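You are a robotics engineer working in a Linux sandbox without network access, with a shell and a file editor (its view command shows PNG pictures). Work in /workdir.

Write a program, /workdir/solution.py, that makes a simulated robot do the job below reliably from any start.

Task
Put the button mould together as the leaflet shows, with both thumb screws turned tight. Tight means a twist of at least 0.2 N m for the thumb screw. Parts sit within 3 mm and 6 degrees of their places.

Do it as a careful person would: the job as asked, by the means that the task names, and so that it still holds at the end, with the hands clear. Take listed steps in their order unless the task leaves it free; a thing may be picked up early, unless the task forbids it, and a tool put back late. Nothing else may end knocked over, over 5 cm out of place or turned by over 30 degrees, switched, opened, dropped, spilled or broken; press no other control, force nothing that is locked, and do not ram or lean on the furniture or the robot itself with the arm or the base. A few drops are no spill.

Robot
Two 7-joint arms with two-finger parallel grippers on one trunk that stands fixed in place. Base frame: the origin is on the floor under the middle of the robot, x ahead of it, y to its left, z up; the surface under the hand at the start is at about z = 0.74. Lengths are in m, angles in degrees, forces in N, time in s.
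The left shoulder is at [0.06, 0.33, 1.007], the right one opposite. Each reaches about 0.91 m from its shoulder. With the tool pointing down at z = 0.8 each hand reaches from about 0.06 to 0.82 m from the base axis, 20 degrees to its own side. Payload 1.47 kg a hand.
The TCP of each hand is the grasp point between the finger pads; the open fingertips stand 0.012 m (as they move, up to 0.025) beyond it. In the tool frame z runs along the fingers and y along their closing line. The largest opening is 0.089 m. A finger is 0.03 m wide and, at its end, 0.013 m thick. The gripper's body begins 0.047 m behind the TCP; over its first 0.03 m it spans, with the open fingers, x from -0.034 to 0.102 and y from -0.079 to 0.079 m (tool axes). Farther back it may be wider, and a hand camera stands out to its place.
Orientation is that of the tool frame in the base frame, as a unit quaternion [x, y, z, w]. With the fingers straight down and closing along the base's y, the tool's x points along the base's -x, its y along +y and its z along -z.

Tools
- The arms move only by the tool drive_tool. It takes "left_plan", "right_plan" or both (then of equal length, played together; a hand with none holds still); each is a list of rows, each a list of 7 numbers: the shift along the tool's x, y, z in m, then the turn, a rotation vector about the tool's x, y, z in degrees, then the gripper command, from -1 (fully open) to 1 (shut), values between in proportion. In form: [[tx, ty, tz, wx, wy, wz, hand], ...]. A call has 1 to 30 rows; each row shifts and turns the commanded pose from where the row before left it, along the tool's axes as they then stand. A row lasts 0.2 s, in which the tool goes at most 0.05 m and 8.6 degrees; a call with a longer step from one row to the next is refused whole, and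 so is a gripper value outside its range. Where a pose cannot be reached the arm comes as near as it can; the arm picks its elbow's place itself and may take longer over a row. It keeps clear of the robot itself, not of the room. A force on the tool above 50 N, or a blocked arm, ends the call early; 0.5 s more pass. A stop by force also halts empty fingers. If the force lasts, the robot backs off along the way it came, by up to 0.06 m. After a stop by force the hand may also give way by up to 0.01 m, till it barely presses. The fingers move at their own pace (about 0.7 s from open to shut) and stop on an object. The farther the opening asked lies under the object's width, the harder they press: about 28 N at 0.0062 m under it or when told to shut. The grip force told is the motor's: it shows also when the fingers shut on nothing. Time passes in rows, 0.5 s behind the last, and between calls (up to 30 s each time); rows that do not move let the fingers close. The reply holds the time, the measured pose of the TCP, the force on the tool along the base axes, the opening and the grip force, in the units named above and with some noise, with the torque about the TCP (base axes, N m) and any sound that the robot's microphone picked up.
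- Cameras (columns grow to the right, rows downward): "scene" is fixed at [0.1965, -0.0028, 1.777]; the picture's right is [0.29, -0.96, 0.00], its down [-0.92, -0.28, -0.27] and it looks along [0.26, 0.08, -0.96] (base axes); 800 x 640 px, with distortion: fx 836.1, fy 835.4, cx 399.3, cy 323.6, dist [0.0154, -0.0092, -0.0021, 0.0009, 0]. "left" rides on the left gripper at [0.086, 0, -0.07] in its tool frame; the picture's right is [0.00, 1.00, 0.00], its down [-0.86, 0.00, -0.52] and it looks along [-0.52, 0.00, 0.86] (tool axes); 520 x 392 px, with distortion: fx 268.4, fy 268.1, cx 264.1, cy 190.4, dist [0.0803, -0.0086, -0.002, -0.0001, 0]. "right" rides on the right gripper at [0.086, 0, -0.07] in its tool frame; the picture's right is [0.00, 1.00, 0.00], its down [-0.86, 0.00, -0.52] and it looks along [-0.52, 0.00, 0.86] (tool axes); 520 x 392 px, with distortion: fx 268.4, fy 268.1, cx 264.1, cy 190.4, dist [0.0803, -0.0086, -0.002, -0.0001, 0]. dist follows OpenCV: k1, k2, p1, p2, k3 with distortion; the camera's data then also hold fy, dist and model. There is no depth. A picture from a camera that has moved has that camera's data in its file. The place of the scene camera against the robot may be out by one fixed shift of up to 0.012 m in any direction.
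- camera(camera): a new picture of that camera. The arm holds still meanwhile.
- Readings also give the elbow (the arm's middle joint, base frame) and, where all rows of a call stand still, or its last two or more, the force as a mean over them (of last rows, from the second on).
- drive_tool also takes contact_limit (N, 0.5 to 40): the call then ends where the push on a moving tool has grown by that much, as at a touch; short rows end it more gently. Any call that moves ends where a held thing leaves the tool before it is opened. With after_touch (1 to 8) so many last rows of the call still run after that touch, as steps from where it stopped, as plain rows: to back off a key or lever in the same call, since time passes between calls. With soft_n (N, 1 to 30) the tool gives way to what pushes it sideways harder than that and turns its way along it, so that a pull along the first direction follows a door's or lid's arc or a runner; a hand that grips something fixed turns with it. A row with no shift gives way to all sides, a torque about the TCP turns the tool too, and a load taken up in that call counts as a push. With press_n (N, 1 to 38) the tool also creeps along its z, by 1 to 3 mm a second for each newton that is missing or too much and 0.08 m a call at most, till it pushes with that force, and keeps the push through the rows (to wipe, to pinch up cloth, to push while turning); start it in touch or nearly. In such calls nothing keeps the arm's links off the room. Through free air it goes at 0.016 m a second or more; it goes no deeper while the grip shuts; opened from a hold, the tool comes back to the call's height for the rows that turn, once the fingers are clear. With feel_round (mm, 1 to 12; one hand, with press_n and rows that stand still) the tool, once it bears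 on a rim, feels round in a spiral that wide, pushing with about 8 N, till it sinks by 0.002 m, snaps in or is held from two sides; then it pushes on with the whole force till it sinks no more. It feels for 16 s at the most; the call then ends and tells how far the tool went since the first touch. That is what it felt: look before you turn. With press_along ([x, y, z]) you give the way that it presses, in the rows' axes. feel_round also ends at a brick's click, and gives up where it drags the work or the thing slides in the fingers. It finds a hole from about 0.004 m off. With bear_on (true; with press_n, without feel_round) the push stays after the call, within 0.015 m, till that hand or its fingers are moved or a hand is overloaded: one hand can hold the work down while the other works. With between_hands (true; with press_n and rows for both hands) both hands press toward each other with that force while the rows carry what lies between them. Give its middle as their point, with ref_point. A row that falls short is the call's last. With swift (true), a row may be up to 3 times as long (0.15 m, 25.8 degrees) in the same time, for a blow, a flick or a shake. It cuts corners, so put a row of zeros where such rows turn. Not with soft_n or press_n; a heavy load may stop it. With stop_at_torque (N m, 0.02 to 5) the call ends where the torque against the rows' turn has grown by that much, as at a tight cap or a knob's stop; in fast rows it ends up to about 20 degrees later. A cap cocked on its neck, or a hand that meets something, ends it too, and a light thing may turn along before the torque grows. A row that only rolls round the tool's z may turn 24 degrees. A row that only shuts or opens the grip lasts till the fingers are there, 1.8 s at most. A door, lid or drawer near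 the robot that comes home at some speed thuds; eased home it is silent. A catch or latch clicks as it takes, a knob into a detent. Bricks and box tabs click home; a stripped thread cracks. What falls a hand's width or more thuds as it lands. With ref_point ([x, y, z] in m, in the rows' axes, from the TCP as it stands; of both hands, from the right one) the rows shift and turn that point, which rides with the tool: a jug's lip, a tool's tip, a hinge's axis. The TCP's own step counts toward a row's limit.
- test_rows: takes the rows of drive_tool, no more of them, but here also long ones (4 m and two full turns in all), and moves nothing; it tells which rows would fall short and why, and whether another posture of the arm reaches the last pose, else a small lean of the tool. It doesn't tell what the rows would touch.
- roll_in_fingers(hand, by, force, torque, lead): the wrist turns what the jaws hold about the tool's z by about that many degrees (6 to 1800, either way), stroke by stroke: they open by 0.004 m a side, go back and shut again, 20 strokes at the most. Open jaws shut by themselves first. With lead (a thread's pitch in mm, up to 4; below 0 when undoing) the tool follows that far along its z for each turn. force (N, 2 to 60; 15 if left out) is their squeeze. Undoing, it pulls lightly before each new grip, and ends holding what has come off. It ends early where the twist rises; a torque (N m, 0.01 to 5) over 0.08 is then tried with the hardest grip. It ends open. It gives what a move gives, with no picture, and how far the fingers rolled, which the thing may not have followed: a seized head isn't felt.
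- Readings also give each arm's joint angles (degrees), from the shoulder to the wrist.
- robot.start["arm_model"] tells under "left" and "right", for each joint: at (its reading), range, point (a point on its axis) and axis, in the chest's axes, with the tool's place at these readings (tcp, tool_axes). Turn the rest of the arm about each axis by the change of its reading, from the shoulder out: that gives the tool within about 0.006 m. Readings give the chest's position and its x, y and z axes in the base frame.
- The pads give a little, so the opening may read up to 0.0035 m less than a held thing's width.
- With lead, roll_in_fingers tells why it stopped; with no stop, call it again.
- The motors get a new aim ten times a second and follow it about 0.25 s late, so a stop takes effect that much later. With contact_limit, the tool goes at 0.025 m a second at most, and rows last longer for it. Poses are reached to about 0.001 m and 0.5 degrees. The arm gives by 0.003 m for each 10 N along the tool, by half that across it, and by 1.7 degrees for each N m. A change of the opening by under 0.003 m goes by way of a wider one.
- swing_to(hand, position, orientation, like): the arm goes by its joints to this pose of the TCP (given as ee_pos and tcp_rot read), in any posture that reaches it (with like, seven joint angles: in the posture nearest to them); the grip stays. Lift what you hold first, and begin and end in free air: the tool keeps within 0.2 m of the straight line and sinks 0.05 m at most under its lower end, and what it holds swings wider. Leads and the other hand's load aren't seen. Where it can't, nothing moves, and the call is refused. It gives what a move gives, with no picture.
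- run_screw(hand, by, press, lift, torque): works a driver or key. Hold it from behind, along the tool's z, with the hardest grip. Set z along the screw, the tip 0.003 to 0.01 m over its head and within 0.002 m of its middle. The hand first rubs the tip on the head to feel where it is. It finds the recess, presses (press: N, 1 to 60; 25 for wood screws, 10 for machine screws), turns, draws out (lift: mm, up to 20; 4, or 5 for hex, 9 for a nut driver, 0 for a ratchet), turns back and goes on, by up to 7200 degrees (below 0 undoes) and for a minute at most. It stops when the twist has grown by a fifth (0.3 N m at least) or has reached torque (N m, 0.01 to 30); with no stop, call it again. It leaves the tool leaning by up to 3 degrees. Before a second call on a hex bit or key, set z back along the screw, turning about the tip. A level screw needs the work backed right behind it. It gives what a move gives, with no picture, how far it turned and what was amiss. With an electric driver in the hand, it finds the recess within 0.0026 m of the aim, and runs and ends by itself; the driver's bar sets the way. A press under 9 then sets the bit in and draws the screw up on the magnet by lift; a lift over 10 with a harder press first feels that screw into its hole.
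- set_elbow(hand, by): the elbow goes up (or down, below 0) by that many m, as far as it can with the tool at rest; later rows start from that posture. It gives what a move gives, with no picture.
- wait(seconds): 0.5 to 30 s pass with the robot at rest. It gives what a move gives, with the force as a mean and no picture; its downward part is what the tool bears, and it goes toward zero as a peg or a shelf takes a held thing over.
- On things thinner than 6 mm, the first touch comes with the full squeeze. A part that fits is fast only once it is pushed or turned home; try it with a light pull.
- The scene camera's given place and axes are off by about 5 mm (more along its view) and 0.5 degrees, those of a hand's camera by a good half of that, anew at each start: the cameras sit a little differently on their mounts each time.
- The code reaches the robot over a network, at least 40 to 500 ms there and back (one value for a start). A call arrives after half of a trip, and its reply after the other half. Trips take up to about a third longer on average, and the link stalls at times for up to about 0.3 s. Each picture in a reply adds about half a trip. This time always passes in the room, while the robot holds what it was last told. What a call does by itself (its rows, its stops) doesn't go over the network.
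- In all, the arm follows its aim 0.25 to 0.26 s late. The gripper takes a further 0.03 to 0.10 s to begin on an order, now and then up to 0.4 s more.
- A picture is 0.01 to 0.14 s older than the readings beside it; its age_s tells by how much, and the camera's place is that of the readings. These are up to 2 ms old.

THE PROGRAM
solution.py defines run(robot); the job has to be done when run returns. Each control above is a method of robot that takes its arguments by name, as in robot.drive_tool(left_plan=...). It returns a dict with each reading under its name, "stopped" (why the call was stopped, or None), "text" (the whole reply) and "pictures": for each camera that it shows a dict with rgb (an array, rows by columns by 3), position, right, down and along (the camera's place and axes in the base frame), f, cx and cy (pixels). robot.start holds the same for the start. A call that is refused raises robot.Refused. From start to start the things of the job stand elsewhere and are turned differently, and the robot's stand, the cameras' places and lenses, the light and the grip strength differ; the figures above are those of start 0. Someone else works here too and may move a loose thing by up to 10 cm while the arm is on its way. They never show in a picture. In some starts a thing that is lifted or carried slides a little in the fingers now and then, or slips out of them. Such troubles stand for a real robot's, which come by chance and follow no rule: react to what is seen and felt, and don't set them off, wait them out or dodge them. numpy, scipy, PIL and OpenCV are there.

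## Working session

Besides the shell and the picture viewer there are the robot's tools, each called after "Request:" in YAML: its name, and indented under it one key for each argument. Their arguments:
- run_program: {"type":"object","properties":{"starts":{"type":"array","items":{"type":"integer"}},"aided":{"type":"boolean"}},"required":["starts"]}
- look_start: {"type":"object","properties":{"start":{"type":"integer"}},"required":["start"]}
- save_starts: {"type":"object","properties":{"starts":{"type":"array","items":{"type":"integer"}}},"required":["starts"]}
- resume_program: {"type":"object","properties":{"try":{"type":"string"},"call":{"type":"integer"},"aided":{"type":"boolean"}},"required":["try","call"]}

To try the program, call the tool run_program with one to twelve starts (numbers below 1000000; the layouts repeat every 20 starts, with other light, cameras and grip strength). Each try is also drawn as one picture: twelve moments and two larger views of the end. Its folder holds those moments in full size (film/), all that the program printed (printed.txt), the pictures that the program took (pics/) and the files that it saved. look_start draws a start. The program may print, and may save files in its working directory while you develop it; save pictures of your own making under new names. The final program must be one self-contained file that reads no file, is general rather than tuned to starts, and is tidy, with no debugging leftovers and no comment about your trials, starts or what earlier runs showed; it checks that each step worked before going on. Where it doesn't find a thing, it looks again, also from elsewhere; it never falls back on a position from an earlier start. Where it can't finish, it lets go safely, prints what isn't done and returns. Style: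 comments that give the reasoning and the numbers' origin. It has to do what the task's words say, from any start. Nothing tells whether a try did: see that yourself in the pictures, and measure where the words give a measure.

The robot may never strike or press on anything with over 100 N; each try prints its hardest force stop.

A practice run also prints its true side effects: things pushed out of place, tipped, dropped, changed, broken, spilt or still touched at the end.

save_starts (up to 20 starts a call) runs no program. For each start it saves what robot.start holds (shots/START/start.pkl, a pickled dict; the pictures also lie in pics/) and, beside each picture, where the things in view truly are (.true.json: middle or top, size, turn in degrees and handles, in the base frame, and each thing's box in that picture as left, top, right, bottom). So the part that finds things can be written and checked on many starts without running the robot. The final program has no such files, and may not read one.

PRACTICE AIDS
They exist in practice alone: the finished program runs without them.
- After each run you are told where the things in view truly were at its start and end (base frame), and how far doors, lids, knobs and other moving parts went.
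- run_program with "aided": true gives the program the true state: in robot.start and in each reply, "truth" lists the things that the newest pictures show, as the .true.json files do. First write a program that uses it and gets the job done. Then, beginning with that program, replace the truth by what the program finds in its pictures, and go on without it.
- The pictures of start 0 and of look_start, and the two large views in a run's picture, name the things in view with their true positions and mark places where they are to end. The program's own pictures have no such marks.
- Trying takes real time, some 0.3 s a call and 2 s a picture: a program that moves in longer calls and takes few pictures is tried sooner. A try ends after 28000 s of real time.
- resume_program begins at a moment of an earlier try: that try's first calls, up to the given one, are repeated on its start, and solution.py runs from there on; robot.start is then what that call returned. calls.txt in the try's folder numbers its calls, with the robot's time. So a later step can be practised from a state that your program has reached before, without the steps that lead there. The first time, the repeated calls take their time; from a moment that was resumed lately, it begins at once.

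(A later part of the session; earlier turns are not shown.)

```bash
cd /workdir && ls -la . src tmp | head -150 && wc -l src/*.py solution.py && cat build.py
```

```text
.:
total 192
drwxr-xr-x   8 agent agent  4096 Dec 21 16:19 .
drwxr-xr-x  22 root  root   4096 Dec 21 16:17 ..
-rw-r--r--   1 agent agent   748 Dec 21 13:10 build.py
-rw-r--r--   1 agent agent  1066 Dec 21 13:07 dev_drops.py
-rw-r--r--   1 agent agent  1354 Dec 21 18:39 dev_log.py
-rw-r--r--   1 agent agent   474 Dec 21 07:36 dev_truth.py
-rw-r--r--   1 agent agent  2975 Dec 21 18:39 dev_world.py
-rw-r--r--   1 agent agent  1878 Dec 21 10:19 fake.py
-rw-r--r--   1 agent agent  1393 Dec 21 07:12 geo0.py
-rw-r--r--   1 agent agent  2802 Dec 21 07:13 geo1.py
-rw-r--r--   1 agent agent   705 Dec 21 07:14 geo2.py
-rw-r--r--   1 agent agent  1862 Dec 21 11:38 harness.py
-rw-r--r--   1 agent agent  1829 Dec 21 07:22 kin0.py
-rw-r--r--   1 agent agent  1592 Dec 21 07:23 kin1.py
-rw-r--r--   1 agent agent   705 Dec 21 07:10 mont.py
drwxr-xr-x   2 agent agent  4096 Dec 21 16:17 pics
-rw-r--r--   1 agent agent  5902 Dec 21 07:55 probe_work.py
drwxr-xr-x 146 agent agent  4096 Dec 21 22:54 runs
drwxr-xr-x  42 agent agent  4096 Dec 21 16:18 shots
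-rw-r--r--   1 agent agent 93045 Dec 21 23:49 solution.py
drwxr-xr-x   2 agent agent  4096 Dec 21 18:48 src
drwxr-xr-x   3 agent agent  4096 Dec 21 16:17 start0
drwxr-xr-x   8 agent agent 12288 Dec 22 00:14 tmp

src:
total 132
drwxr-xr-x 2 agent agent  4096 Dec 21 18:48 .
drwxr-xr-x 8 agent agent  4096 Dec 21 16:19 ..
-rw-r--r-- 1 agent agent  2670 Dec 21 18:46 a_base.py
-rw-r--r-- 1 agent agent  7168 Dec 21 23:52 b_things.py
-rw-r--r-- 1 agent agent  9480 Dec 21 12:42 c_arm.py
-rw-r--r-- 1 agent agent 13287 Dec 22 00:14 d_room.py
-rw-r--r-- 1 agent agent  8178 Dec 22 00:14 e_plan.py
-rw-r--r-- 1 agent agent 16954 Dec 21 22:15 f_view.py
-rw-r--r-- 1 agent agent  5585 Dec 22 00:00 g_find.py
-rw-r--r-- 1 agent agent 12887 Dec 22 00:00 h_stray.py
-rw-r--r-- 1 agent agent  3958 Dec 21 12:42 i_hands.py
-rw-r--r-- 1 agent agent  6065 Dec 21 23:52 j_survey.py
-rw-r--r-- 1 agent agent 20241 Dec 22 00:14 k_job.py

tmp:
total 226344
drwxr-xr-x 8 agent agent    12288 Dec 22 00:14 .
drwxr-xr-x 8 agent agent     4096 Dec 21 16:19 ..
-rw-r--r-- 1 agent agent  2264777 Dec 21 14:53 a.png
-rw-r--r-- 1 agent agent     2009 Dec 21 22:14 after.txt
-rw-r--r-- 1 agent agent     1908 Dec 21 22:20 after2.txt
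-rw-r--r-- 1 agent agent     2031 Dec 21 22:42 after3.txt
-rw-r--r-- 1 agent agent     2202 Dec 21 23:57 after4.txt
-rw-r--r-- 1 agent agent     2224 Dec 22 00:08 after5.txt
-rw-r--r-- 1 agent agent     1969 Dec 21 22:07 before.txt
-rw-r--r-- 1 agent agent 68493959 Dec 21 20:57 black.pkl
-rw-r--r-- 1 agent agent   106552 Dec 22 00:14 built.py
-rw-r--r-- 1 agent agent      874 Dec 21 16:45 calls.py
-rw-r--r-- 1 agent agent  2451753 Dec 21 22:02 close_021_start106.pkl
-rw-r--r-- 1 agent agent        5 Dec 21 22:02 close_021_start117.pkl
-rw-r--r-- 1 agent agent  4902691 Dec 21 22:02 close_022_start200.pkl
-rw-r--r-- 1 agent agent  4902439 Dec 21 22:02 close_022_start201.pkl
-rw-r--r-- 1 agent agent  2451784 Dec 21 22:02 close_022_start202.pkl
-rw-r--r-- 1 agent agent  2451784 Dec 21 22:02 close_022_start203.pkl
-rw-r--r-- 1 agent agent        5 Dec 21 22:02 close_022_start204.pkl
-rw-r--r-- 1 agent agent  4902439 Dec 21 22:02 close_022_start205.pkl
-rw-r--r-- 1 agent agent  2451787 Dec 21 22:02 close_022_start206.pkl
-rw-r--r-- 1 agent agent  4902445 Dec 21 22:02 close_022_start207.pkl
-rw-r--r-- 1 agent agent  2451787 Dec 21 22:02 close_022_start208.pkl
-rw-r--r-- 1 agent agent  2451784 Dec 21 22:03 close_022_start209.pkl
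-rw-r--r-- 1 agent agent  9803753 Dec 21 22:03 close_024_start201.pkl
-rw-r--r-- 1 agent agent  7353360 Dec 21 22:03 close_024_start210.pkl
-rw-r--r-- 1 agent agent  2451787 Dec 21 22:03 close_024_start211.pkl
-rw-r--r-- 1 agent agent  7353099 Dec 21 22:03 close_024_start212.pkl
-rw-r--r-- 1 agent agent  2451787 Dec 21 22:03 close_024_start213.pkl
-rw-r--r-- 1 agent agent  2451784 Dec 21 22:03 close_024_start214.pkl
-rw-r--r-- 1 agent agent  4902690 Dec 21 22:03 close_024_start215.pkl
-rw-r--r-- 1 agent agent  4902685 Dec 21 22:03 close_024_start217.pkl
-rw-r--r-- 1 agent agent  4902439 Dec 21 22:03 close_025_start200.pkl
-rw-r--r-- 1 agent agent  4902439 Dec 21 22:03 close_025_start213.pkl
-rw-r--r-- 1 agent agent  7354262 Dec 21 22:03 close_025_start215.pkl
-rw-r--r-- 1 agent agent  7353357 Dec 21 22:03 close_026_start200.pkl
-rw-r--r-- 1 agent agent  7353093 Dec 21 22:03 close_026_start213.pkl
-rw-r--r-- 1 agent agent 12256958 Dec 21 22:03 close_026_start215.pkl
-rw-r--r-- 1 agent agent  7353512 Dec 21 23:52 close_027_start223.pkl
-rw-r--r-- 1 agent agent  4902445 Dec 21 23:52 close_027_start224.pkl
-rw-r--r-- 1 agent agent      176 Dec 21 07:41 corr.npy
-rw-r--r-- 1 agent agent  1782361 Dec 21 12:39 drift.pkl
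-rw-r--r-- 1 agent agent     3491 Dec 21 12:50 dropdata.py
-rw-r--r-- 1 agent agent     2457 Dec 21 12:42 e1.py
-rw-r--r-- 1 agent agent     1828 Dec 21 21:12 e10.py
-rw-r--r-- 1 agent agent     2264 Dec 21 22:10 e11.py
-rw-r--r-- 1 agent agent      400 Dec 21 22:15 e12.py
-rw-r--r-- 1 agent agent     2925 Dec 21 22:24 e13.py
-rw-r--r-- 1 agent agent     6243 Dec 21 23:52 e14.py
-rw-r--r-- 1 agent agent     1507 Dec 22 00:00 e15.py
-rw-r--r-- 1 agent agent     4424 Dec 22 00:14 e16.py
-rw-r--r-- 1 agent agent     1670 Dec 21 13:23 e2.py
-rw-r--r-- 1 agent agent     7282 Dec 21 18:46 e3.py
-rw-r--r-- 1 agent agent     2984 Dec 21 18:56 e4.py
-rw-r--r-- 1 agent agent     1786 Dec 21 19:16 e5.py
-rw-r--r-- 1 agent agent     1952 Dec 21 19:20 e6.py
-rw-r--r-- 1 agent agent     4469 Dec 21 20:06 e7.py
-rw-r--r-- 1 agent agent      672 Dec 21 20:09 e8.py
-rw-r--r-- 1 agent agent     1065 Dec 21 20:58 e9.py
-rw-r--r-- 1 agent agent      169 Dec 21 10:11 ed.py
-rw-r--r-- 1 agent agent  1366956 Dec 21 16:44 end119.png
-rw-r--r-- 1 agent agent     1298 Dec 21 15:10 f0.pkl
-rw-r--r-- 1 agent agent      967 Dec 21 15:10 f1.pkl
-rw-r--r-- 1 agent agent      813 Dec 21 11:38 inject.py
-rw-r--r-- 1 agent agent     1173 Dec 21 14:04 inject2.py
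-rw-r--r-- 1 agent agent     1666 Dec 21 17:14 inject3.py
-rw-r--r-- 1 agent agent     3152 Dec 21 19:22 inject5.py
-rw-r--r-- 1 agent agent  1518007 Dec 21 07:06 leaf.png
-rw-r--r-- 1 agent agent  2768239 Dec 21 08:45 log.pkl
-rw-r--r-- 1 agent agent   217570 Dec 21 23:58 m.png
-rw-r--r-- 1 agent agent  2945530 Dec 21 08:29 m2.png
-rw-r--r-- 1 agent agent    20940 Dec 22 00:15 m220a.png
-rw-r--r-- 1 agent agent    59376 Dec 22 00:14 m223.png
-rw-r--r-- 1 agent agent      171 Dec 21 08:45 mk.py
-rw-r--r-- 1 agent agent     1052 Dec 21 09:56 mkbench.py
-rw-r--r-- 1 agent agent     1358 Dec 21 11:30 mkheld.py
-rw-r--r-- 1 agent agent      522 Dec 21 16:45 mon.py
-rw-r--r-- 1 agent agent      327 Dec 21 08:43 mounts0.pkl
-rw-r--r-- 1 agent agent    12571 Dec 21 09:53 o.txt
-rw-r--r-- 1 agent agent      197 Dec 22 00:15 o0.txt
-rw-r--r-- 1 agent agent      464 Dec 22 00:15 o1.txt
-rw-r--r-- 1 agent agent     1352 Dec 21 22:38 p0.txt
-rw-r--r-- 1 agent agent     1268 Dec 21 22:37 p1.txt
-rw-r--r-- 1 agent agent      664 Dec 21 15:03 pa0.txt
-rw-r--r-- 1 agent agent      811 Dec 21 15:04 pa1.txt
-rw-r--r-- 1 agent agent      304 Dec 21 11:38 pick1.py
-rw-r--r-- 1 agent agent      681 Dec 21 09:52 pics.py
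-rw-r--r-- 1 agent agent     2508 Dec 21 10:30 plan_all.py
-rw-r--r-- 1 agent agent     1988 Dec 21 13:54 platedata.py
-rw-r--r-- 1 agent agent    36551 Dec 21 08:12 probe8.py
-rw-r--r-- 1 agent agent     2065 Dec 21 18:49 probe_drag.py
-rw-r--r-- 1 agent agent     2559 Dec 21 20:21 probe_push.py
-rw-r--r-- 1 agent agent     1033 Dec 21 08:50 probe_survey.py
-rw-r--r-- 1 agent agent  2589699 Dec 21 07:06 sc0.png
-rw-r--r-- 1 agent agent  2611015 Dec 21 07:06 sc1.png
-rw-r--r-- 1 agent agent  2633719 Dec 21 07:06 sc2.png
-rw-r--r-- 1 agent agent  2616578 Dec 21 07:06 sc3.png
-rw-r--r-- 1 agent agent  2540253 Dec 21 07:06 sc4.png
-rw-r--r-- 1 agent agent    93045 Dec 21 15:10 solution_v1.py
-rw-r--r-- 1 agent agent  2519859 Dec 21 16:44 sp117.png
drwxr-xr-x 2 agent agent     4096 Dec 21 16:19 src_before_strays
drwxr-xr-x 2 agent agent     4096 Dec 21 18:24 src_v1b
drwxr-xr-x 2 agent agent     4096 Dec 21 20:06 src_v1c
drwxr-xr-x 2 agent agent     4096 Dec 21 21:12 src_v1d
drwxr-xr-x 2 agent agent     4096 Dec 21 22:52 src_v1e
drwxr-xr-x 2 agent agent     4096 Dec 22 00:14 src_v1f
    83 src/a_base.py
   158 src/b_things.py
   184 src/c_arm.py
   228 src/d_room.py
   152 src/e_plan.py
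   332 src/f_view.py
   110 src/g_find.py
   221 src/h_stray.py
    87 src/i_hands.py
   111 src/j_survey.py
   386 src/k_job.py
  1829 solution.py
  3881 total
import glob,sys
def source(dev=True):
    text=''.join(open(f).read() for f in sorted(glob.glob('/workdir/src/?_*.py')))
    return text if dev else ''.join(l for l in text.splitlines(True) if not l.rstrip().endswith('# DEV'))
def load():
    import os
    open(f'/workdir/tmp/built{os.getpid()}','w').write(source()+'\nNOTES=False\ndef inject(*a): pass\ndef note(*a):\n    if NOTES: print("NOTE",*a)\n'); os.replace(f'/workdir/tmp/built{os.getpid()}','/workdir/tmp/built.py'); sys.path.insert(0,'/workdir/tmp')
    import built; return built
if __name__=='__main__':
    dev='dev' in sys.argv
    open('/workdir/solution.py','w').write(source(dev)+(open('/workdir/harness.py').read() if dev else '')+''.join(open(f).read() for f in sys.argv[2:]))
```

```bash
cd /workdir && cat src/a_base.py src/b_things.py src/c_arm.py
```

```text
"""Assembles the button mould in the leaflet's order.

The base is fixed to the bench (step 1). Into it go the four cores (2), the locating pin (3) and
the four pillars (4); the springs go over the pillars (5), the stripper plate over all (6), and
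the two thumb screws are turned tight (7).

Both hand cameras are first calibrated on the base's holes. Every part is then found in pictures,
gripped in a way that suits both its place and its seat, felt into the seat and checked there.
Lengths are in m, forces in N; poses are 4 x 4 matrices in the robot's base frame.
"""
import re
from copy import copy
from dataclasses import dataclass, field, replace
from itertools import product

import cv2
import numpy as np
from scipy.ndimage import binary_erosion, gaussian_filter, gaussian_filter1d
from scipy.optimize import least_squares
from scipy.spatial import cKDTree
from scipy.spatial.transform import Rotation

X, Y, Z = np.eye(3)
NOTHING = np.zeros((0, 3))      # an empty cloud of points
BENCH = 0.74                    # the bench top, from the robot's data
SAFE = BENCH + 0.125            # what travels stays above this; the finished mould is 0.12 high


class Trouble(Exception):
    """A step did not work out; the text says what was seen or felt."""


# ---------------------------------------------------------------- poses

def unit(v):
    return v / np.linalg.norm(v, axis=-1, keepdims=True)


def shift(v):
    pose = np.eye(4)
    pose[:3, 3] = v
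    return pose


def turn(axis, degrees):
    pose = np.eye(4)
    pose[:3, :3] = Rotation.from_rotvec(np.radians(degrees) * axis).as_matrix()
    return pose


def nudge(six):
    """The pose given by a shift and a rotation vector in radians."""
    pose = shift(six[:3])
    pose[:3, :3] = Rotation.from_rotvec(six[3:]).as_matrix()
    return pose


def carry(pose, points):
    """Points given in a pose's frame (or in each of a stack of poses), in the outer frame."""
    return points @ np.swapaxes(pose[..., :3, :3], -1, -2) + pose[..., None, :3, 3]


def along(foot, axis):
    """The pose of a round thing: z is its axis, and y lies level."""
    level = np.cross(Z, axis)
    level = unit(level) if np.linalg.norm(level) > 1e-6 else Y
    pose = shift(foot)
    pose[:3, :3] = np.column_stack([np.cross(level, axis), level, axis])
    return pose


def lean_of(pose):
    """Degrees between a pose's z and the vertical."""
    return np.degrees(np.arccos(np.clip(pose[2, 2], -1, 1)))


def apart(a, b):
    """The level distance between two points."""
    return np.hypot(a[0] - b[0], a[1] - b[1])


inverse = np.linalg.inv
DOWN = turn(Y, 180)             # fingers straight down, closing along y


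# ---------------------------------------------------------------- the things
# Sizes were measured in calibrated close-up pictures.

@dataclass(frozen=True)
class Kind:
    """A round part. Heights count along its axis from the end that goes in first."""
    name: str
    count: int
    cue: str                    # its colour, see View.colour_cues
    profile: tuple              # (height, radius) from foot to top
    rims: tuple                 # the heights of the rims that show in its outline, its top face last
    seat: float                 # the height of its foot over the base's face when it is home
    tips: float                 # how far down the fingertips come when it stands
    pinch: float = field(compare=False)     # where it is pinched when it lies
    width: float = field(compare=False)     # its diameter where it is gripped

    @property
    def length(self):
        return self.profile[-1][0]

    @property
    def face(self):
        return self.rims[-1]

    def radius(self, height):
        return np.interp(height, *np.transpose(self.profile))

    def grips(self):
        """The same kind of part with each grip that it offers when it lies, the usual one first."""
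        yield self
        for height in SPARE_PINCHES[self]:      # the 30 mm wide pads close on the widest ring
            yield replace(self, pinch=height, width=2 * self.radius(height + np.linspace(-.015, .015)).max())
        yield replace(self, pinch=self.length / 2, width=self.length)       # end to end


CORE = Kind("core", 4, "copper",
            ((0, .0113), (.0007, .012), (.02, .012), (.0201, .0135), (.053, .0135), (.062, .0115),
             (.0621, .002), (.067, .002)), (.0007, .0201, .053, .062), -.02, .029, .038, .027)
PIN = Kind("locating pin", 1, "copper", ((0, .0044), (.0007, .005), (.059, .005), (.062, .0035)),
           (.0007, .059, .062), -.02, .046, .048, .01)
PILLAR = Kind("pillar", 4, "pale", ((0, .0054), (.0007, .006), (.069, .006), (.076, .0037)),
              (.0007, .069, .076), -.02, .04, .052, .012)
SPRING = Kind("spring", 4, "blue",
              ((0, .0075), (.001, .0095), (.0025, .0104), (.0195, .0104), (.021, .0095), (.022, .0075)),
              (.0025, .0195), 0., .006, .011, .021)
SCREW = Kind("thumb screw", 2, "black",
             ((0, .0033), (.001, .0038), (.038, .0038), (.0381, .007), (.066, .007), (.0661, .0137),
              (.08, .0137)), (.001, .0381, .0661, .08), -.008, .066, .073, .028)
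KINDS = (CORE, PIN, PILLAR, SPRING, SCREW)
# Where there is no room at its usual pinch, a lying part is first moved by another place.
SPARE_PINCHES = {CORE: (.055, .004), PIN: (.022, .061, .001), PILLAR: (.026, .074, .001), SPRING: (.002, .02),
                 SCREW: (.047, .015)}
GROOVES = (.0585, .0635)        # the heights of the two dark rings near a pillar's top
PITCH = .00125                  # of an M8 thread
THREAD_ENTRY = -.001            # the height of a screw's foot when it is stood in its hole


@dataclass(frozen=True, eq=False)
class Block:
    """A flat thing with holes. Its pose is the middle of its top face, y along its length."""
    name: str
    half: tuple                 # half its width and length
    top: float                  # the face's height over the bench
    holes: tuple                # (x, y, radius)
    width: float = 0.           # the thickness of its lifting eye


CORE_HOLES = tuple(product((-.024, .024), (-.031, .031)))
PILLAR_HOLES = tuple(product((-.04, .04), (-.066, .066)))
SCREW_HOLES = ((0, -.066), (0, .066))
PIN_HOLES = ((-.044, 0),)
SEATS = {CORE: CORE_HOLES, PIN: PIN_HOLES, PILLAR: PILLAR_HOLES, SPRING: PILLAR_HOLES,
         SCREW: SCREW_HOLES}
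RACK_PLACES = tuple((-.028, .047 * k) for k in (-1.5, -.5, .5, 1.5))


def mould_holes(*radii):
    groups = (CORE_HOLES, PILLAR_HOLES, SCREW_HOLES, PIN_HOLES)
    return tuple((x, y, radius) for group, radius in zip(groups, radii) for x, y in group)


BASE = Block("base", (.06, .085), .04, mould_holes(.0121, .00615, .004, .00515))
PLATE = Block("stripper plate", (.056, .082), .022, mould_holes(.014, .0065, .00455, .00575), .008)
RACK = Block("pillar rack", (.052, .095), .018, tuple((.028, y, .0125) for _, y in RACK_PLACES))
STAND = Block("pin block", (.02, .07), .04, ((0, -.05, .005), (0, .05, .005)))
EYE_TOP = .037                  # the lifting eye's top over the plate's face
PLATE_THICKNESS = .008
PLATE_SEAT = SPRING.length + PLATE_THICKNESS    # the plate's face over the base's, when home
LEAFLET_HALF, LEAFLET_HEIGHT, LEAFLET_LEAN = .215, .28, 28  # it leans back by that many degrees


@dataclass(eq=False)
class Part:
    kind: Kind
    pose: np.ndarray            # at its foot, z along its axis
    score: float = 1.           # how well the picture agreed with it

    def at(self, height):
        return self.pose[:3, 3] + height * self.pose[:3, 2]

    @property
    def middle(self):
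        return self.at(self.kind.length / 2)

    @property
    def reversed(self):
        """Its pose if it lay the other way round."""
        return along(self.at(self.kind.length), -self.pose[:3, 2])

    @property
    def stands(self):
        return lean_of(self.pose) < 25


def rings(kind, count, step=None):
    """Rings of points round a part, as an array of heights by angles by 3."""
    heights = np.array(kind.profile)[:, 0]
    if step:
        heights = np.union1d(heights, np.arange(0, kind.length, step))
    angles = np.linspace(0, 2 * np.pi, count, endpoint=False)
    circle = np.column_stack([np.cos(angles), np.sin(angles), 0 * angles])
    return kind.radius(heights)[:, None, None] * circle + heights[:, None, None] * Z


def box_points(low, high, step):
    """Points on the top and the sides of a box."""
    ticks = [np.linspace(a, b, int((b - a) / step) + 2) for a, b in zip(low, high)]
    grid = np.stack(np.meshgrid(*ticks), -1).reshape(-1, 3)
    return grid[(np.isclose(grid[:, :2], low[:2]) | np.isclose(grid[:, :2], high[:2])).any(1)
                | np.isclose(grid[:, 2], high[2])]


# The H-shaped rest on which the plate comes, in the plate's frame.
REST = np.vstack([box_points((-x, y0, -PLATE.top), (x, y1, -PLATE_THICKNESS), .005)
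                  for x, y0, y1 in ((.066, -.056, -.046), (.066, .046, .056), (.005, -.046, .046))])
EYE = box_points((-.014, -.004, 0), (.014, .004, EYE_TOP), .005)
# The hose nipples at the base's back.
NIPPLES = [box_points((.06, y - .005, -.03), (.087, y + .005, -.008), .005) for y in (-.05, .05)]


def tiers(block):
    """Half the width and length of a block's level faces, and their height. The base has a wider foot."""
    return [(*block.half, 0)] + [(.063, .101, -.02)] * (block is BASE)


def pieces(block):
    """A block as convex clouds of points in its own frame."""
    boxes = [box_points((-x, -y, -block.top), (x, y, z), .005) for x, y, z in tiers(block)]
    return boxes + {PLATE: [EYE], BASE: NIPPLES}.get(block, [])


def skin(thing):
    """Points on a thing's surface in its own frame, dense enough to stop a finger."""
    if isinstance(thing, Block):
        return np.vstack(pieces(thing))
    return np.vstack([rings(thing, 16, .004).reshape(-1, 3), thing.length * Z])


# ---------------------------------------------------------------- the arms

WIDEST = 0.089                  # the largest opening
PAD = 0.015                     # half a finger's width


def tip_of(opening):
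    """How far the fingertips stand beyond the TCP: they swing on 55 mm links (12 to 25 mm)."""
    return np.sqrt(.055 ** 2 - (opening / 2 - .009) ** 2) - .03


def hand_boxes(narrow, wide):
    """Boxes (low corner, high corner) in the tool frame that hold the hand at these openings."""
    tip, inner, outer = max(tip_of(narrow), tip_of(wide)), narrow / 2, wide / 2
    boxes = [((-.034, -.05, -.15), (.034, .05, -.047)),             # body
             ((.034, -.016, -.115), (.115, .016, -.06))]            # camera and its stalk
    for thick, start, end in ((.007, .012, 0), (.013, .052, .012), (.035, .11, .052)):
        boxes.append(((-PAD, inner, tip - start), (PAD, outer + thick, tip - end)))
        boxes.append(((-PAD, -outer - thick, tip - start), (PAD, -inner, tip - end)))
    return np.array(boxes)


def corners_of(boxes):
    return np.array([corner for box in boxes for corner in product(*box.T)])


class Arm:
    """One arm: its model, its latest readings and its simple moves."""

    # Joint 3 is held at each of these while the rest is solved; that spans the elbow's freedom.
    ELBOW_TURNS = np.radians([-90, -60, -40, -25, -12, 0, 12, 25, 40, 60, 90])

    # Each joint keeps 8 degrees off its stops and within these bounds. A stretched elbow jerks; and
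    # for an arm folded onto itself, swing_to picks another posture and with it an unchecked way.
    HABITS = np.array([(-180, -80, -180, 45, -120, -35, -180), (180, 90, 180, 169, 120, 125, 180)])

    def __init__(self, robot, readings, side):
        self.robot, self.readings, self.side = robot, readings, side
        self.outward = 1 if side == "left" else -1          # the arms mirror each other
        model = robot.start["arm_model"][side]
        chest = shift(robot.start["chest position"])
        chest[:3, :3] = np.transpose(robot.start["chest axes"])
        self.zero = np.radians(model["at"])
        self.limits = np.radians(np.clip(np.add(model["range"], (8, -8)), *self.HABITS[..., None]))
        self.points = carry(chest, np.array(model["point"]))
        self.axes = unit(np.array(model["axis"]) @ chest[:3, :3].T)
        tool = shift(model["tcp"])
        tool[:3, :3] = Rotation.from_matrix(np.transpose(model["tool_axes"])).as_matrix()
        self.tool = chest @ tool
        picture = robot.start["pictures"][side]
        camera = shift(picture["position"])
        camera[:3, :3] = Rotation.from_matrix(
            np.transpose([picture[axis] for axis in ("right", "down", "along")])).as_matrix()
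        self.camera = inverse(self.pose) @ camera       # its given place in the tool frame
        self.mount = np.zeros(6)        # where it truly sits against that
        self.aim = WIDEST               # the opening asked for
        self.resting = self.joints      # the posture in which it waits while the other arm works
        self.load = NOTHING             # the outline of what it holds, in the tool frame
        self.tried = []                 # the postures from which it has reached down in this step

    # -- readings

    def read(self, name):
        return np.array(self.readings[f"{self.side}_{name}"], float)

    @property
    def pose(self):
        pose = shift(self.read("ee_pos"))
        pose[:3, :3] = Rotation.from_quat(self.read("tcp_rot")).as_matrix()
        return pose

    @property
    def joints(self):
        return np.radians(self.read("joint angles"))

    @property
    def opening(self):
        return float(self.read("opening"))

    # -- model; each takes a stack of postures

    def forward(self, joints):
        """The tool's poses, and a point on each joint's axis with its direction."""
        spin, slide = np.tile(np.eye(3), (len(joints), 1, 1)), np.zeros((len(joints), 3))
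        points, axes = [], []
        for point, axis, angle in zip(self.points, self.axes, (joints - self.zero).T):
            points.append(spin @ point + slide)
            axes.append(spin @ axis)
            spin = spin @ Rotation.from_rotvec(angle[:, None] * axis).as_matrix()
            slide = points[-1] - spin @ point
        moved = np.tile(np.eye(4), (len(joints), 1, 1))
        moved[:, :3, :3], moved[:, :3, 3] = spin, slide
        return moved @ self.tool, np.stack(points, 1), np.stack(axes, 1)

    def follow(self, joints, goals, rounds, free=np.ones(7)):
        """Least joint steps toward the goals, as drive_tool takes them; and which got there."""
        for _ in range(rounds):
            poses, points, axes = self.forward(joints)
            twist = Rotation.from_matrix(goals[:, :3, :3] @ np.swapaxes(poses[:, :3, :3], 1, 2))
            error = np.hstack([goals[:, :3, 3] - poses[:, :3, 3], twist.as_rotvec()])
            effect = np.dstack([np.cross(axes, poses[:, None, :3, 3] - points), axes]) * free[:, None]
            square = np.swapaxes(effect, 1, 2) @ effect + 1e-5 * np.eye(6)
            step = (effect @ np.linalg.solve(square, error[..., None]))[..., 0]
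            joints = joints + step / np.maximum(1, abs(step).max(1, keepdims=True) / .4)
        return joints, abs(error).max(1) < 5e-4

    def postures(self, goals):
        """For each goal one posture per elbow turn, as one stack; and which reach their goal."""
        goals = np.repeat(goals, len(self.ELBOW_TURNS), 0)
        wrist = goals[:, :3, 3] - .25 * goals[:, :3, 2] - self.points[0]
        joints = np.tile(np.radians([0., 0, 0, 120, 0, 60, 0]), (len(goals), 1))
        joints[:, 2] = np.resize(self.ELBOW_TURNS, len(goals))
        joints[:, 0] = -self.outward * np.arctan2(wrist[:, 1], wrist[:, 0]) - joints[:, 2]
        poses, _, axes = self.forward(joints)
        joints[:, 6] = np.arctan2((np.cross(poses[:, :3, 1], goals[:, :3, 1]) * axes[:, 6]).sum(1),
                                  (poses[:, :3, 1] * goals[:, :3, 1]).sum(1))
        joints, reached = self.follow(joints, goals, 14, np.array([1., 1, 0, 1, 1, 1, 1]))
        return (joints + np.pi) % (2 * np.pi) - np.pi, reached

    def within_limits(self, joints):
        return ((joints > self.limits[:, 0]) & (joints < self.limits[:, 1])).all(1)

    def balls(self, joints):
        """Balls that cover the arm from the elbow to the gripper's body: centres and radii.

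        Their places were fitted to the arm's outline in pictures. The elbow's housing and the
        forearm's bow both stand out to the arm's own side.
        """
        poses, points, axes = self.forward(joints)
        elbow, wrist = points[:, 3], points[:, 5]
        hinge, bow = self.outward * axes[:, 3], self.outward * axes[:, 5]
        back = axes[:, 4] * np.sign(((elbow - wrist) * axes[:, 4]).sum(1, keepdims=True))
        balls = [(elbow, .05), (elbow + .07 * hinge, .05), (wrist + .3 * back + .045 * hinge, .052),
                 (wrist + .24 * back, .05), (wrist + .18 * back, .048),
                 (wrist + .13 * back + .03 * bow, .04), (wrist + .07 * back + .065 * bow, .036),
                 (wrist + .06 * bow, .046), (wrist, .046), (wrist - .04 * bow, .046)]
        balls += [(poses[:, :3, 3] - k * poses[:, :3, 2], .046) for k in (.28, .24, .2, .16)]
        return np.stack([centre for centre, _ in balls], 1), np.array([r for _, r in balls])

    # -- moves

    def call(self, control, **arguments):
        reply = getattr(self.robot, control)(**arguments)
        self.readings.update({name: value for name, value in reply.items()
                              if name.startswith(("left_", "right_"))})
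        return reply

    def drive(self, steps, **options):
        rows = [[*map(float, step), 1 - 2 * self.aim / WIDEST] for step in steps]
        return self.call("drive_tool", **{f"{self.side}_plan": rows}, **options)

    def line(self, goal, pace=.03, **options):
        """A straight move, `pace` per row. Only a touch asked for may end it; tells whether one did."""
        start = self.pose
        way = goal[:3, 3] - start[:3, 3]
        twist = Rotation.from_matrix(start[:3, :3].T @ goal[:3, :3]).as_rotvec(degrees=True)
        if np.linalg.norm(twist) < .25:     # the readings' last digit is 0.11 degrees
            twist = 0 * twist
        count = int(min(30, max(np.linalg.norm(way) / pace, np.linalg.norm(twist) / 8) + 1))
        spins = start[:3, :3] @ Rotation.from_rotvec(
            np.outer(np.arange(count) / count, twist), degrees=True).as_matrix()
        stopped = self.drive([[*(way @ spin / count), *(twist / count)] for spin in spins],
                             **options)["stopped"]
        if stopped and "contact_limit" not in options:
            raise Trouble(stopped)
        return bool(stopped)

    def rise(self, height, pace=.03, **options):
        return self.line(shift(height * Z) @ self.pose, pace, **options)

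    def fingers(self, opening):
        self.aim = opening
        self.drive([np.zeros(6)])

    def holds(self, thing):
        """The pads give, so the opening may read 3.5 mm less than a held thing's width."""
        return abs(self.opening - thing.width) < .004

    def swing(self, joints, goal):
        return self.call("swing_to", hand=self.side, position=goal[:3, 3].tolist(),
                         orientation=Rotation.from_matrix(goal[:3, :3]).as_quat().tolist(),
                         like=np.degrees(joints).tolist())["stopped"]
```

```bash
cd /workdir && cat src/d_room.py src/e_plan.py
```

```text
# ---------------------------------------------------------------- keeping clear

class Room:
    """What is known of the bench, and how much room a hand or an arm has there."""

    def __init__(self, arms):
        self.arms = arms
        self.blocks = {}                # the pose of each flat thing
        self.loose, self.fitted = [], []
        self.leads = []                 # finds that were too doubtful to count
        self.plate_is_on = False
        self.rest = NOTHING             # points on the rest on which the plate came
        self.leaflet = None             # the middle of its lower edge, x pointing behind it
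        self.front = .2                 # the bench's near edge
        # Until the wall on the left is seen: the left arm's shoulder surely has room to turn.
        self.wall = .45
        self.neighbour = -.45           # where the next workplace begins on the right

    def seat(self, kind, hole):
        return self.blocks[BASE] @ shift((*hole, kind.seat))

    def missing(self, kind):
        return kind.count - sum(part.kind is kind for part in self.loose + self.fitted)

    @property
    def window(self):
        """The corners of the part of the bench where the job's things can be."""
        return (self.front, self.neighbour), (self.front + .6, self.wall - .015)

    def solids(self):
        """The blocks as convex clouds of points."""
        return [carry(pose, piece) for block, pose in self.blocks.items() for piece in pieces(block)]

    def shapes(self, parts=True):
        """The leaflet, the next workplace, the blocks and the fitted parts as convex clouds of points."""
        back = LEAFLET_HEIGHT * np.tan(np.radians(LEAFLET_LEAN))
        # The leaflet is placed to about 8 mm, and its printed edge must not be taken for a pillar.
        section = ((-.015, 0), (back - .015, LEAFLET_HEIGHT), (back + .05, LEAFLET_HEIGHT), (back + .05, 0))
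        shapes = [carry(self.leaflet, np.array([(x, side * LEAFLET_HALF, z)
                                                for (x, z), side in product(section, (-1, 1))]))]
        beside = product((self.front, self.front + .6), (self.neighbour, self.neighbour - .25), [BENCH])
        shapes += [np.array([*beside]), *self.solids()]
        return shapes + [carry(part.pose, skin(part.kind)) for part in self.fitted if parts]

    def floor_at(self, points):
        """The height of the top block at each point, or else of the bench."""
        floor = np.full(points.shape[:-1], BENCH)
        for block, pose in self.blocks.items():
            off = abs((points - pose[:3, 3]) @ pose[:3, :2])
            for x, y, z in tiers(block):
                floor = np.maximum(floor, ((off[..., 0] < x) & (off[..., 1] < y)) * (pose[2, 3] + z))
        return floor

    def cloud(self, without=None, finished=False):
        """Points on everything on the bench, now or once the mould is `finished` but for its screws."""
        blocks, parts = dict(self.blocks), self.loose + self.fitted
        if finished:
            blocks[PLATE] = blocks[BASE] @ shift(PLATE_SEAT * Z)
            parts = [part for part in parts if part.kind is SCREW]
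            parts += [Part(kind, self.seat(kind, hole))
                      for kind in (CORE, PIN, PILLAR) for hole in SEATS[kind]]
        points = [carry(pose, skin(block)) for block, pose in blocks.items() if block is not without]
        points += [carry(part.pose, skin(part.kind)) for part in parts if part is not without]
        return np.vstack([*points, self.rest])

    def hides(self, points, eye):
        """Whether other things hide more than a quarter of a thing's points from an eye."""
        cloud = self.cloud()
        others = cKDTree(cloud[cKDTree(points).query(cloud)[0] > .005])
        rays = np.linspace(points[points[:, 2] > self.floor_at(points) + .003], eye, 70)
        return (others.query(rays)[0] < .003).any(0).mean() > .25

    def free_spots(self, cloud):
        """Places on the bench with room for a hand all round, the handiest first."""
        (x0, y0), (x1, y1) = self.window
        spots = np.array([*product(np.arange(x0 + .08, x1, .02), np.arange(y0 + .1, y1, .02), [BENCH])])
        room = np.minimum(self.gap_to_walls(spots) - .04, cKDTree(cloud[:, :2]).query(spots[:, :2])[0])
        # Both hands work best about 0.45 ahead and 0.2 to their own side.
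        worth = np.minimum(room, .08) - .1 * np.hypot(spots[:, 0] - .45, abs(spots[:, 1]) - .2)
        chosen = []
        for k in np.argsort(-worth):
            if room[k] > .045 and all(apart(spots[k], spot) > .07 for spot in chosen):
                chosen.append(spots[k])
        return chosen[:5]

    def ways_out(self, part):
        """Shifts on a part's own floor that leave more room round some piece of it, the best first."""
        floor, cloud = self.floor_at(part.middle), self.cloud(part)
        others = cKDTree(cloud[cloud[:, 2] > floor + .003, :2])
        heights = np.linspace(.002, part.kind.length - .002, 12)
        axis = carry(part.pose, heights[:, None] * Z)

        def gaps(way):
            x, y, _ = (axis + way).T
            return np.min([others.query(np.column_stack([x, y]))[0], self.gap_to_walls(axis + way),
                           x - self.front], 0) - part.kind.radius(heights)

        now, found = gaps(0), []
        for angle in range(0, 360, 10):
            worth = []
            for way in np.outer(np.arange(.005, .11, .005), turn(Z, angle)[:3, 0]):
                then = gaps(way)
                if then.min() < min(now.min(), .002) - .002 or self.floor_at(part.middle + way) != floor:
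                    break
                # More than 4 cm of room is no gain, and a short push is surer than a long one.
                gain = then.clip(0, .04).mean() - now.clip(0, .04).mean() - .05 * np.linalg.norm(way)
                worth.append((gain, way))
            found += [max(worth, key=lambda pair: pair[0])] if worth else []
        return [way for gain, way in sorted(found, key=lambda pair: -pair[0]) if gain > .001]

    def gap_to_walls(self, points):
        """The distance of points from the wall, the next workplace and the leaflet with all behind it."""
        over = points[..., 2] - BENCH - LEAFLET_HEIGHT          # nothing on the bench is taller
        gap = np.minimum(self.wall - points[..., 1], np.maximum(over, points[..., 1] - self.neighbour))
        if self.leaflet is None:        # until it is seen, it may stand anywhere well ahead
            return np.minimum(gap, np.maximum(over, .5 - points[..., 0]))
        x, y, z = np.moveaxis((points - self.leaflet[:3, 3]) @ self.leaflet[:3, :3], -1, 0)
        lean = np.radians(LEAFLET_LEAN)
        faces = [z * np.sin(lean) - x * np.cos(lean), abs(y) - LEAFLET_HALF, over]
        return np.minimum(gap, np.maximum.reduce(faces))

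    def arm_gap(self, arm, joints, outline, now=False):
        """For each posture the least room of the arm, and of `outline` in its tool frame.

        The other arm is taken as it stands `now`, or else as resting.
        """
        centres, radii = arm.balls(joints)
        hand = carry(arm.forward(joints)[0], outline)
        points = np.concatenate([centres, hand], 1)
        radii = np.concatenate([radii, np.zeros(len(outline))])
        gap = self.gap_to_walls(points)
        # The trunk's mast stands just behind the robot's middle.
        gap = np.minimum(gap, np.hypot(points[..., 0] + .05, points[..., 1]) - .1)
        for other in self.arms:
            # Each arm stands on a column that widens at the shoulder.
            x, y, z = np.moveaxis(points - other.points[0], -1, 0)
            column = np.maximum(np.hypot(x, y) - np.where(z > -.1, .1, .07), z - .06)
            first = 7 if other is arm else 0            # its own elbow belongs there
            gap[:, first:] = np.minimum(gap, column)[:, first:]
            if other is not arm:
                posture = (other.joints if now else other.resting)[None]
                theirs, sizes = other.balls(posture)
                theirs = np.vstack([theirs[0], carry(other.forward(posture)[0][0], -.05 * Z[None])])
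                spans = np.linalg.norm(points[:, :, None] - theirs, axis=-1) - np.append(sizes, .12)
                gap = np.minimum(gap, spans.min(2) - .02)
        gap[:, :centres.shape[1]] = np.minimum(gap[:, :centres.shape[1]], centres[..., 2] - SAFE + .02)
        return (gap - radii).min(1)

    def hand_gap(self, poses, boxes, cloud):
        """For each tool pose the least room between the hand and all that is round it."""
        near = cloud[np.linalg.norm(cloud - poses[:, :3, 3].mean(0), axis=1) < .2]
        middles, halves = boxes.mean(1), np.diff(boxes, axis=1)[:, 0] / 2
        gaps = np.full(len(poses), .05)
        for k, pose in enumerate(poses):
            if len(near):
                beyond = abs(carry(inverse(pose), near)[:, None] - middles) - halves
                gaps[k] = min(.05, np.linalg.norm(np.maximum(beyond, 0), axis=2).min())
        # The bench is known to a fraction of a mm and gets 3 mm of credit; the walls are known less well.
        corners = carry(poses, corners_of(boxes))
        return np.minimum(gaps, np.minimum(corners[..., 2] - BENCH + .003,
                                           self.gap_to_walls(corners) - .0065).min(1))

    def path_is_free(self, arm, postures):
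        """Whether swings through these postures keep clear, or as clear as their ends are."""
        outline = np.vstack([corners_of(hand_boxes(arm.opening, arm.opening)), arm.load])
        path = np.vstack([np.linspace(a, b, int(abs(b - a).max() / .07) + 2)
                          for a, b in zip(postures, postures[1:])])
        gaps = self.arm_gap(arm, path, outline, now=True)
        lowest = carry(arm.forward(path)[0], outline)[..., 2].min(1)
        return (gaps.min() > min(.012, gaps[0], gaps[-1]) - .002
                and lowest.min() > min(SAFE, lowest[0], lowest[-1]) - .008)

    def route(self, arm, goal):
        """Postures to swing through to a goal posture: straight, else by way of open air."""
        start = arm.joints
        if self.path_is_free(arm, [start, goal]):
            return [goal]
        ends = arm.forward(np.array([start, goal]))[0][:, :3, 3]
        high = max(BENCH + .25, ends[:, 2].max())
        spots = [(*ends.mean(0)[:2], high), (.45, .12 * arm.outward, high),
                 (.4, .2 * arm.outward, high + .08), (.5, 0, high + .08)]
        vias, reached = arm.postures(np.array([shift(spot) @ turn(Z, 180) @ DOWN for spot in spots]))
        vias = vias[reached & arm.within_limits(vias)]
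        routes = []
        for via in vias:        # the wrist is turned on the way there, on the way on, or in between
            first, last = np.append(via[:6], start[6]), np.append(via[:6], goal[6])
            routes += [[(first + last) / 2], [first], [last], [first, last]]
        # A slanting hand with a long load may need a way round that none of these give.
        others = (start + goal) / 2 + np.random.default_rng(0).normal(0, .3, (400, 7))
        lift = arm.forward(others)[0][:, 2, 3] - ends[:, 2].max()
        for choice in (routes, others[arm.within_limits(others) & (lift > 0) & (lift < .15), None]):
            for way in sorted(([start, *route, goal] for route in choice),
                              key=lambda way: len(way) * .5 + abs(np.diff(way, axis=0)).max(1).sum()):
                if self.path_is_free(arm, way):
                    return way[1:]
        return None

    def stances(self, arm, lows, highs, outline, start):
        """Postures at the high poses from which the arm can also go straight to the low ones.

        Gives (cost, index of the pose, posture), best first. The cost counts the joints' way
        from `start`, a low elbow, a twisted wrist and want of room; and a posture already tried
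        in this step, so that a new attempt differs from the one that failed.
        """
        joints, good = arm.postures(highs)
        which = np.repeat(np.arange(len(highs)), len(arm.ELBOW_TURNS))
        good &= arm.within_limits(joints)
        joints, which = joints[good], which[good]
        if not len(joints):
            return []
        lower, good = joints, np.ones(len(joints), bool)
        gap = self.arm_gap(arm, joints, outline)
        for share in (.5, 1):
            lower, reached = arm.follow(lower, (highs + share * (lows - highs))[which], 5)
            good &= reached & arm.within_limits(lower)
            gap = np.minimum(gap, self.arm_gap(arm, lower, outline))
        # Where joint 3 has to turn far, the shoulder is near its singularity and the elbow may go either way.
        good &= (gap > .008) & (abs(lower - joints) < (1, 1, .35, 1, 1, 1, 1)).all(1)
        _, points, axes = arm.forward(lower)
        cost = (abs(joints - start) @ (.15, .1, .15, .1, .1, .1, .12) + 3 * axes[:, 3, 2] ** 2
                + .3 * abs(lower[:, 4]) + .15 * abs(lower[:, 2]) + 60 * np.maximum(.03 - gap, 0)
                + 2 * np.maximum(np.radians(65) - lower[:, 3], 0))
        for tried in arm.tried:
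            near = abs(joints - tried) < .35
            cost += .5 * near[:, :4].all(1) + near.all(1)
        return [(cost[k], which[k], joints[k]) for k in np.argsort(cost) if good[k]]


# ---------------------------------------------------------------- choosing a grip

DEEP = .010                     # a standing part's axis crosses the pads this far from their tips
ASIDES = (0, .006, -.006, .011, -.011)      # where room is short, a part is held off the pads' middle
EVERY_WAY = np.arange(0, 360, 15)
# Angles of the tool to a lying part's axis, the best first. To hold the part upright, it leans as much.
SLANTS = (42, 30, 54, 66)
CROSSWISE = (90, 81, 99, 111, 126, 141, *SLANTS)        # any angle serves to lay it down elsewhere


@dataclass(eq=False)
class Reach:
    """One end of a carry: where the thing is, the tool's pose there and above, and the posture."""
    arm: Arm
    hold: np.ndarray            # the tool's pose in the thing's frame
    thing: np.ndarray
    high: np.ndarray
    joints: np.ndarray
    opening: float              # as wide as the neighbours allow
    crowding: float             # the share of the cost that comes from want of room round the hand
    cost: float

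    @property
    def low(self):
        return self.thing @ self.hold


def standing_holds(kind):
    """Ways to hold an upright part, each with a penalty. The tool leans only to gain reach."""
    dislike = 20 if kind is PIN else 200        # of a grip aside; the pin's seat is close to two cores
    for tilt, aside in product((0, 15, -15, 30, -30), ASIDES[:3] if kind is PIN else ASIDES):
        angle = np.radians(tilt)
        height = kind.tips + DEEP * np.cos(angle) + PAD * abs(np.sin(angle))
        yield (abs(tilt) / 10 + dislike * abs(aside), shift(height * Z) @ turn(Y, tilt) @ DOWN
               @ shift((aside, 0, DEEP - tip_of(kind.width))))


def lying_holds(kind, tilts):
    """Ways to hold a lying part with the tool at these angles to its axis, each with a penalty.

    The fingers' lowest corner stays 2 mm over the bench. The part then lies along a chord of the
    pads; the chord's middle is put at the pinch, and a short chord holds badly.
    """
    flat = Part(kind, lying_pose(kind, np.eye(4)))
    depth = min(flat.at(kind.pinch)[2] - BENCH - .002, .011)
    pad = np.array([(x, 0, tip_of(kind.width) - z)
                    for x, z in product(np.linspace(-PAD, PAD, 61), np.linspace(0, .03, 61))])
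    if kind.width == kind.length:       # gripped end to end, the tool leans round the part's axis instead
        ways = [(abs(roll) / 15, turn(Z, roll) @ turn(Y, -90) @ DOWN @ turn(Z, flip), [0] if roll else ASIDES)
                for roll, flip in product((0, 20, -20, 35, -35), (90, -90))]
    else:
        ways = [(abs(tilt - tilts[0]) / 15, turn(Y, -tilt) @ DOWN @ turn(Z, flip), [0])
                for tilt, flip in product(tilts, (0, 180))]
    for penalty, turned, asides in ways:
        hold = shift(kind.pinch * Z) @ turned
        heights = carry(flat.pose @ hold, pad)[:, 2]
        chord = pad[abs(heights - heights.min() - depth) < .0004]
        penalty += 150 * max(0, .015 - np.linalg.norm(np.ptp(chord, axis=0)))
        for aside in asides:
            yield penalty + 200 * abs(aside), hold @ shift(aside * X - chord.mean(0))


def best_reach(room, arm, thing, poses, hold, cloud, start, margins, lift):
    """The best of these poses of a thing at which to take or leave it with this hold.

    The hand comes straight down by at least `lift`, its fingers a margin wider than the thing on
    either side. It needs 1.5 mm of room, and less than 6 mm counts against a pose.
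    """
    width, lows = thing.width, poses @ hold
    shoulder = np.linalg.norm(lows[:, :3, 3] - .3 * lows[:, :3, 2] - arm.points[0], axis=1)
    poses, lows = poses[shoulder < .8], lows[shoulder < .8]
    if not len(poses):
        return None
    penalties, openings = np.full(len(lows), np.inf), np.zeros(len(lows))
    widths = np.minimum(width + 2 * np.array(margins), WIDEST)
    for rank, opening in enumerate(widths):
        todo = penalties > .4 * rank
        if todo.any():
            boxes = hand_boxes(width, opening)
            gaps = np.min([room.hand_gap(shift(up * Z) @ lows[todo], boxes, cloud)
                           for up in (0, .03)], axis=0)
            penalty = np.where(gaps > .0015, .4 * rank + 500 * np.maximum(.006 - gaps, 0), np.inf)
            openings[todo] = np.where(penalty < penalties[todo], opening, openings[todo])
            penalties[todo] = np.minimum(penalty, penalties[todo])
    free = np.flatnonzero(penalties < np.inf)
    if not len(free):
        return None
    rise = max(lift, SAFE - poses[0, 2, 3] + .01)       # the plate hangs 8 mm under its face
    highs = shift(rise * Z) @ lows[free]
    outline = corners_of(hand_boxes(width, widths[-1]))
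    found = [Reach(arm, hold, poses[free[k]], highs[k], joints, openings[free[k]],
                   penalties[free[k]], cost + penalties[free[k]])
             for cost, k, joints in room.stances(arm, lows[free], highs, outline, start)]
    return min(found, key=lambda reach: reach.cost, default=None)


def spun(pose, angles=EVERY_WAY):
    """A pose turned about its own axis: a round part looks the same in each of these."""
    return np.array([pose @ turn(Z, angle) for angle in angles])


def plan_carry(room, thing, sources, targets, holds, cloud, arm):
    """The hold that suits both ends of a carry best: a Reach for each, or None."""
    best, least = None, np.inf
    for penalty, hold in sorted(holds, key=lambda hold: hold[0]):
        if penalty + .5 > least:
            break
        take = best_reach(room, arm, thing, sources, hold, cloud, arm.joints, (.011, .007, .004), .1)
        if take is None or penalty + take.cost > least:
            continue
        leave = best_reach(room, arm, thing, targets, hold, cloud, take.joints, (.004, .0025), .1)
        if leave is not None and penalty + take.cost + leave.cost < least:
            best, least = (take, leave), penalty + take.cost + leave.cost
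    return best


def standoff(pose, boxes, points, way):
    """How far a hand must draw back against a way to be 3 mm behind points, if it meets any of them."""
    boxes = boxes + np.array([[-.003], [.003]])
    ends = (boxes[:, None] - carry(inverse(pose), points)[:, None]) / (unit(way) @ pose[:3, :3] + 1e-9)
    enter, leave = ends.min(2).max(-1), ends.max(2).min(-1)
    return leave[leave > enter].max(initial=0)


# How the tool may lean for a push: forward, then sideways. Leaning forward, it rakes a part off a wall.
PUSH_LEANS = ((0, 0), (20, 0), (-20, 0), (35, 0), (0, 20), (0, -20), (20, 20), (20, -20))


def plan_push(room, part, arm):
    """A Reach that sets the shut fingers behind a part, flat or edge on, and their stroke; or None."""
    cloud, floor = room.cloud(part), room.floor_at(part.middle)
    # The fingers come straight down, so they cannot tuck under the part.
    points = np.vstack([carry(part.pose, skin(part.kind)) - drop * Z for drop in (0, .006, .012)])
    shut, boxes, ways = replace(part.kind, width=0.), hand_boxes(0, 0), room.ways_out(part)
    ways += [way / 2 for way in ways if np.linalg.norm(way) > .04]
    corners, heights = corners_of(boxes), (floor + .003, min(part.middle[2], floor + .012))
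    for height, (tilt, roll), yaw, way, aside in product(heights, PUSH_LEANS, (0, 180, 90, 270), ways, ASIDES):
        hold = turn(X, -tilt) @ turn(Y, roll) @ turn(Z, yaw) @ DOWN @ shift(-tip_of(0) * Z)
        start = shift(part.middle) @ turn(Z, np.degrees(np.arctan2(way[1], way[0])) - 90) @ shift(aside * X)
        start[2, 3] = height - carry(hold, corners)[:, 2].min()
        back = standoff(start @ hold, boxes, points, way)
        start, stroke = shift(-back * unit(way)) @ start, way + .003 * unit(way)
        lows = np.array([shift(share * stroke) @ start @ hold for share in (0, 1, .8, .6, .4, .2)])
        if not back or any(room.hand_gap(low[None], boxes, cloud) < .0015 for low in lows):
            continue
        if reach := best_reach(room, arm, shut, start[None], hold, cloud, arm.joints, (0,), .1):
            end, reached = arm.follow(reach.joints[None], lows[1:2], 8)
            if reached & arm.within_limits(end) & (room.arm_gap(arm, end, corners) > .008):
                return reach, stroke
    return None
```

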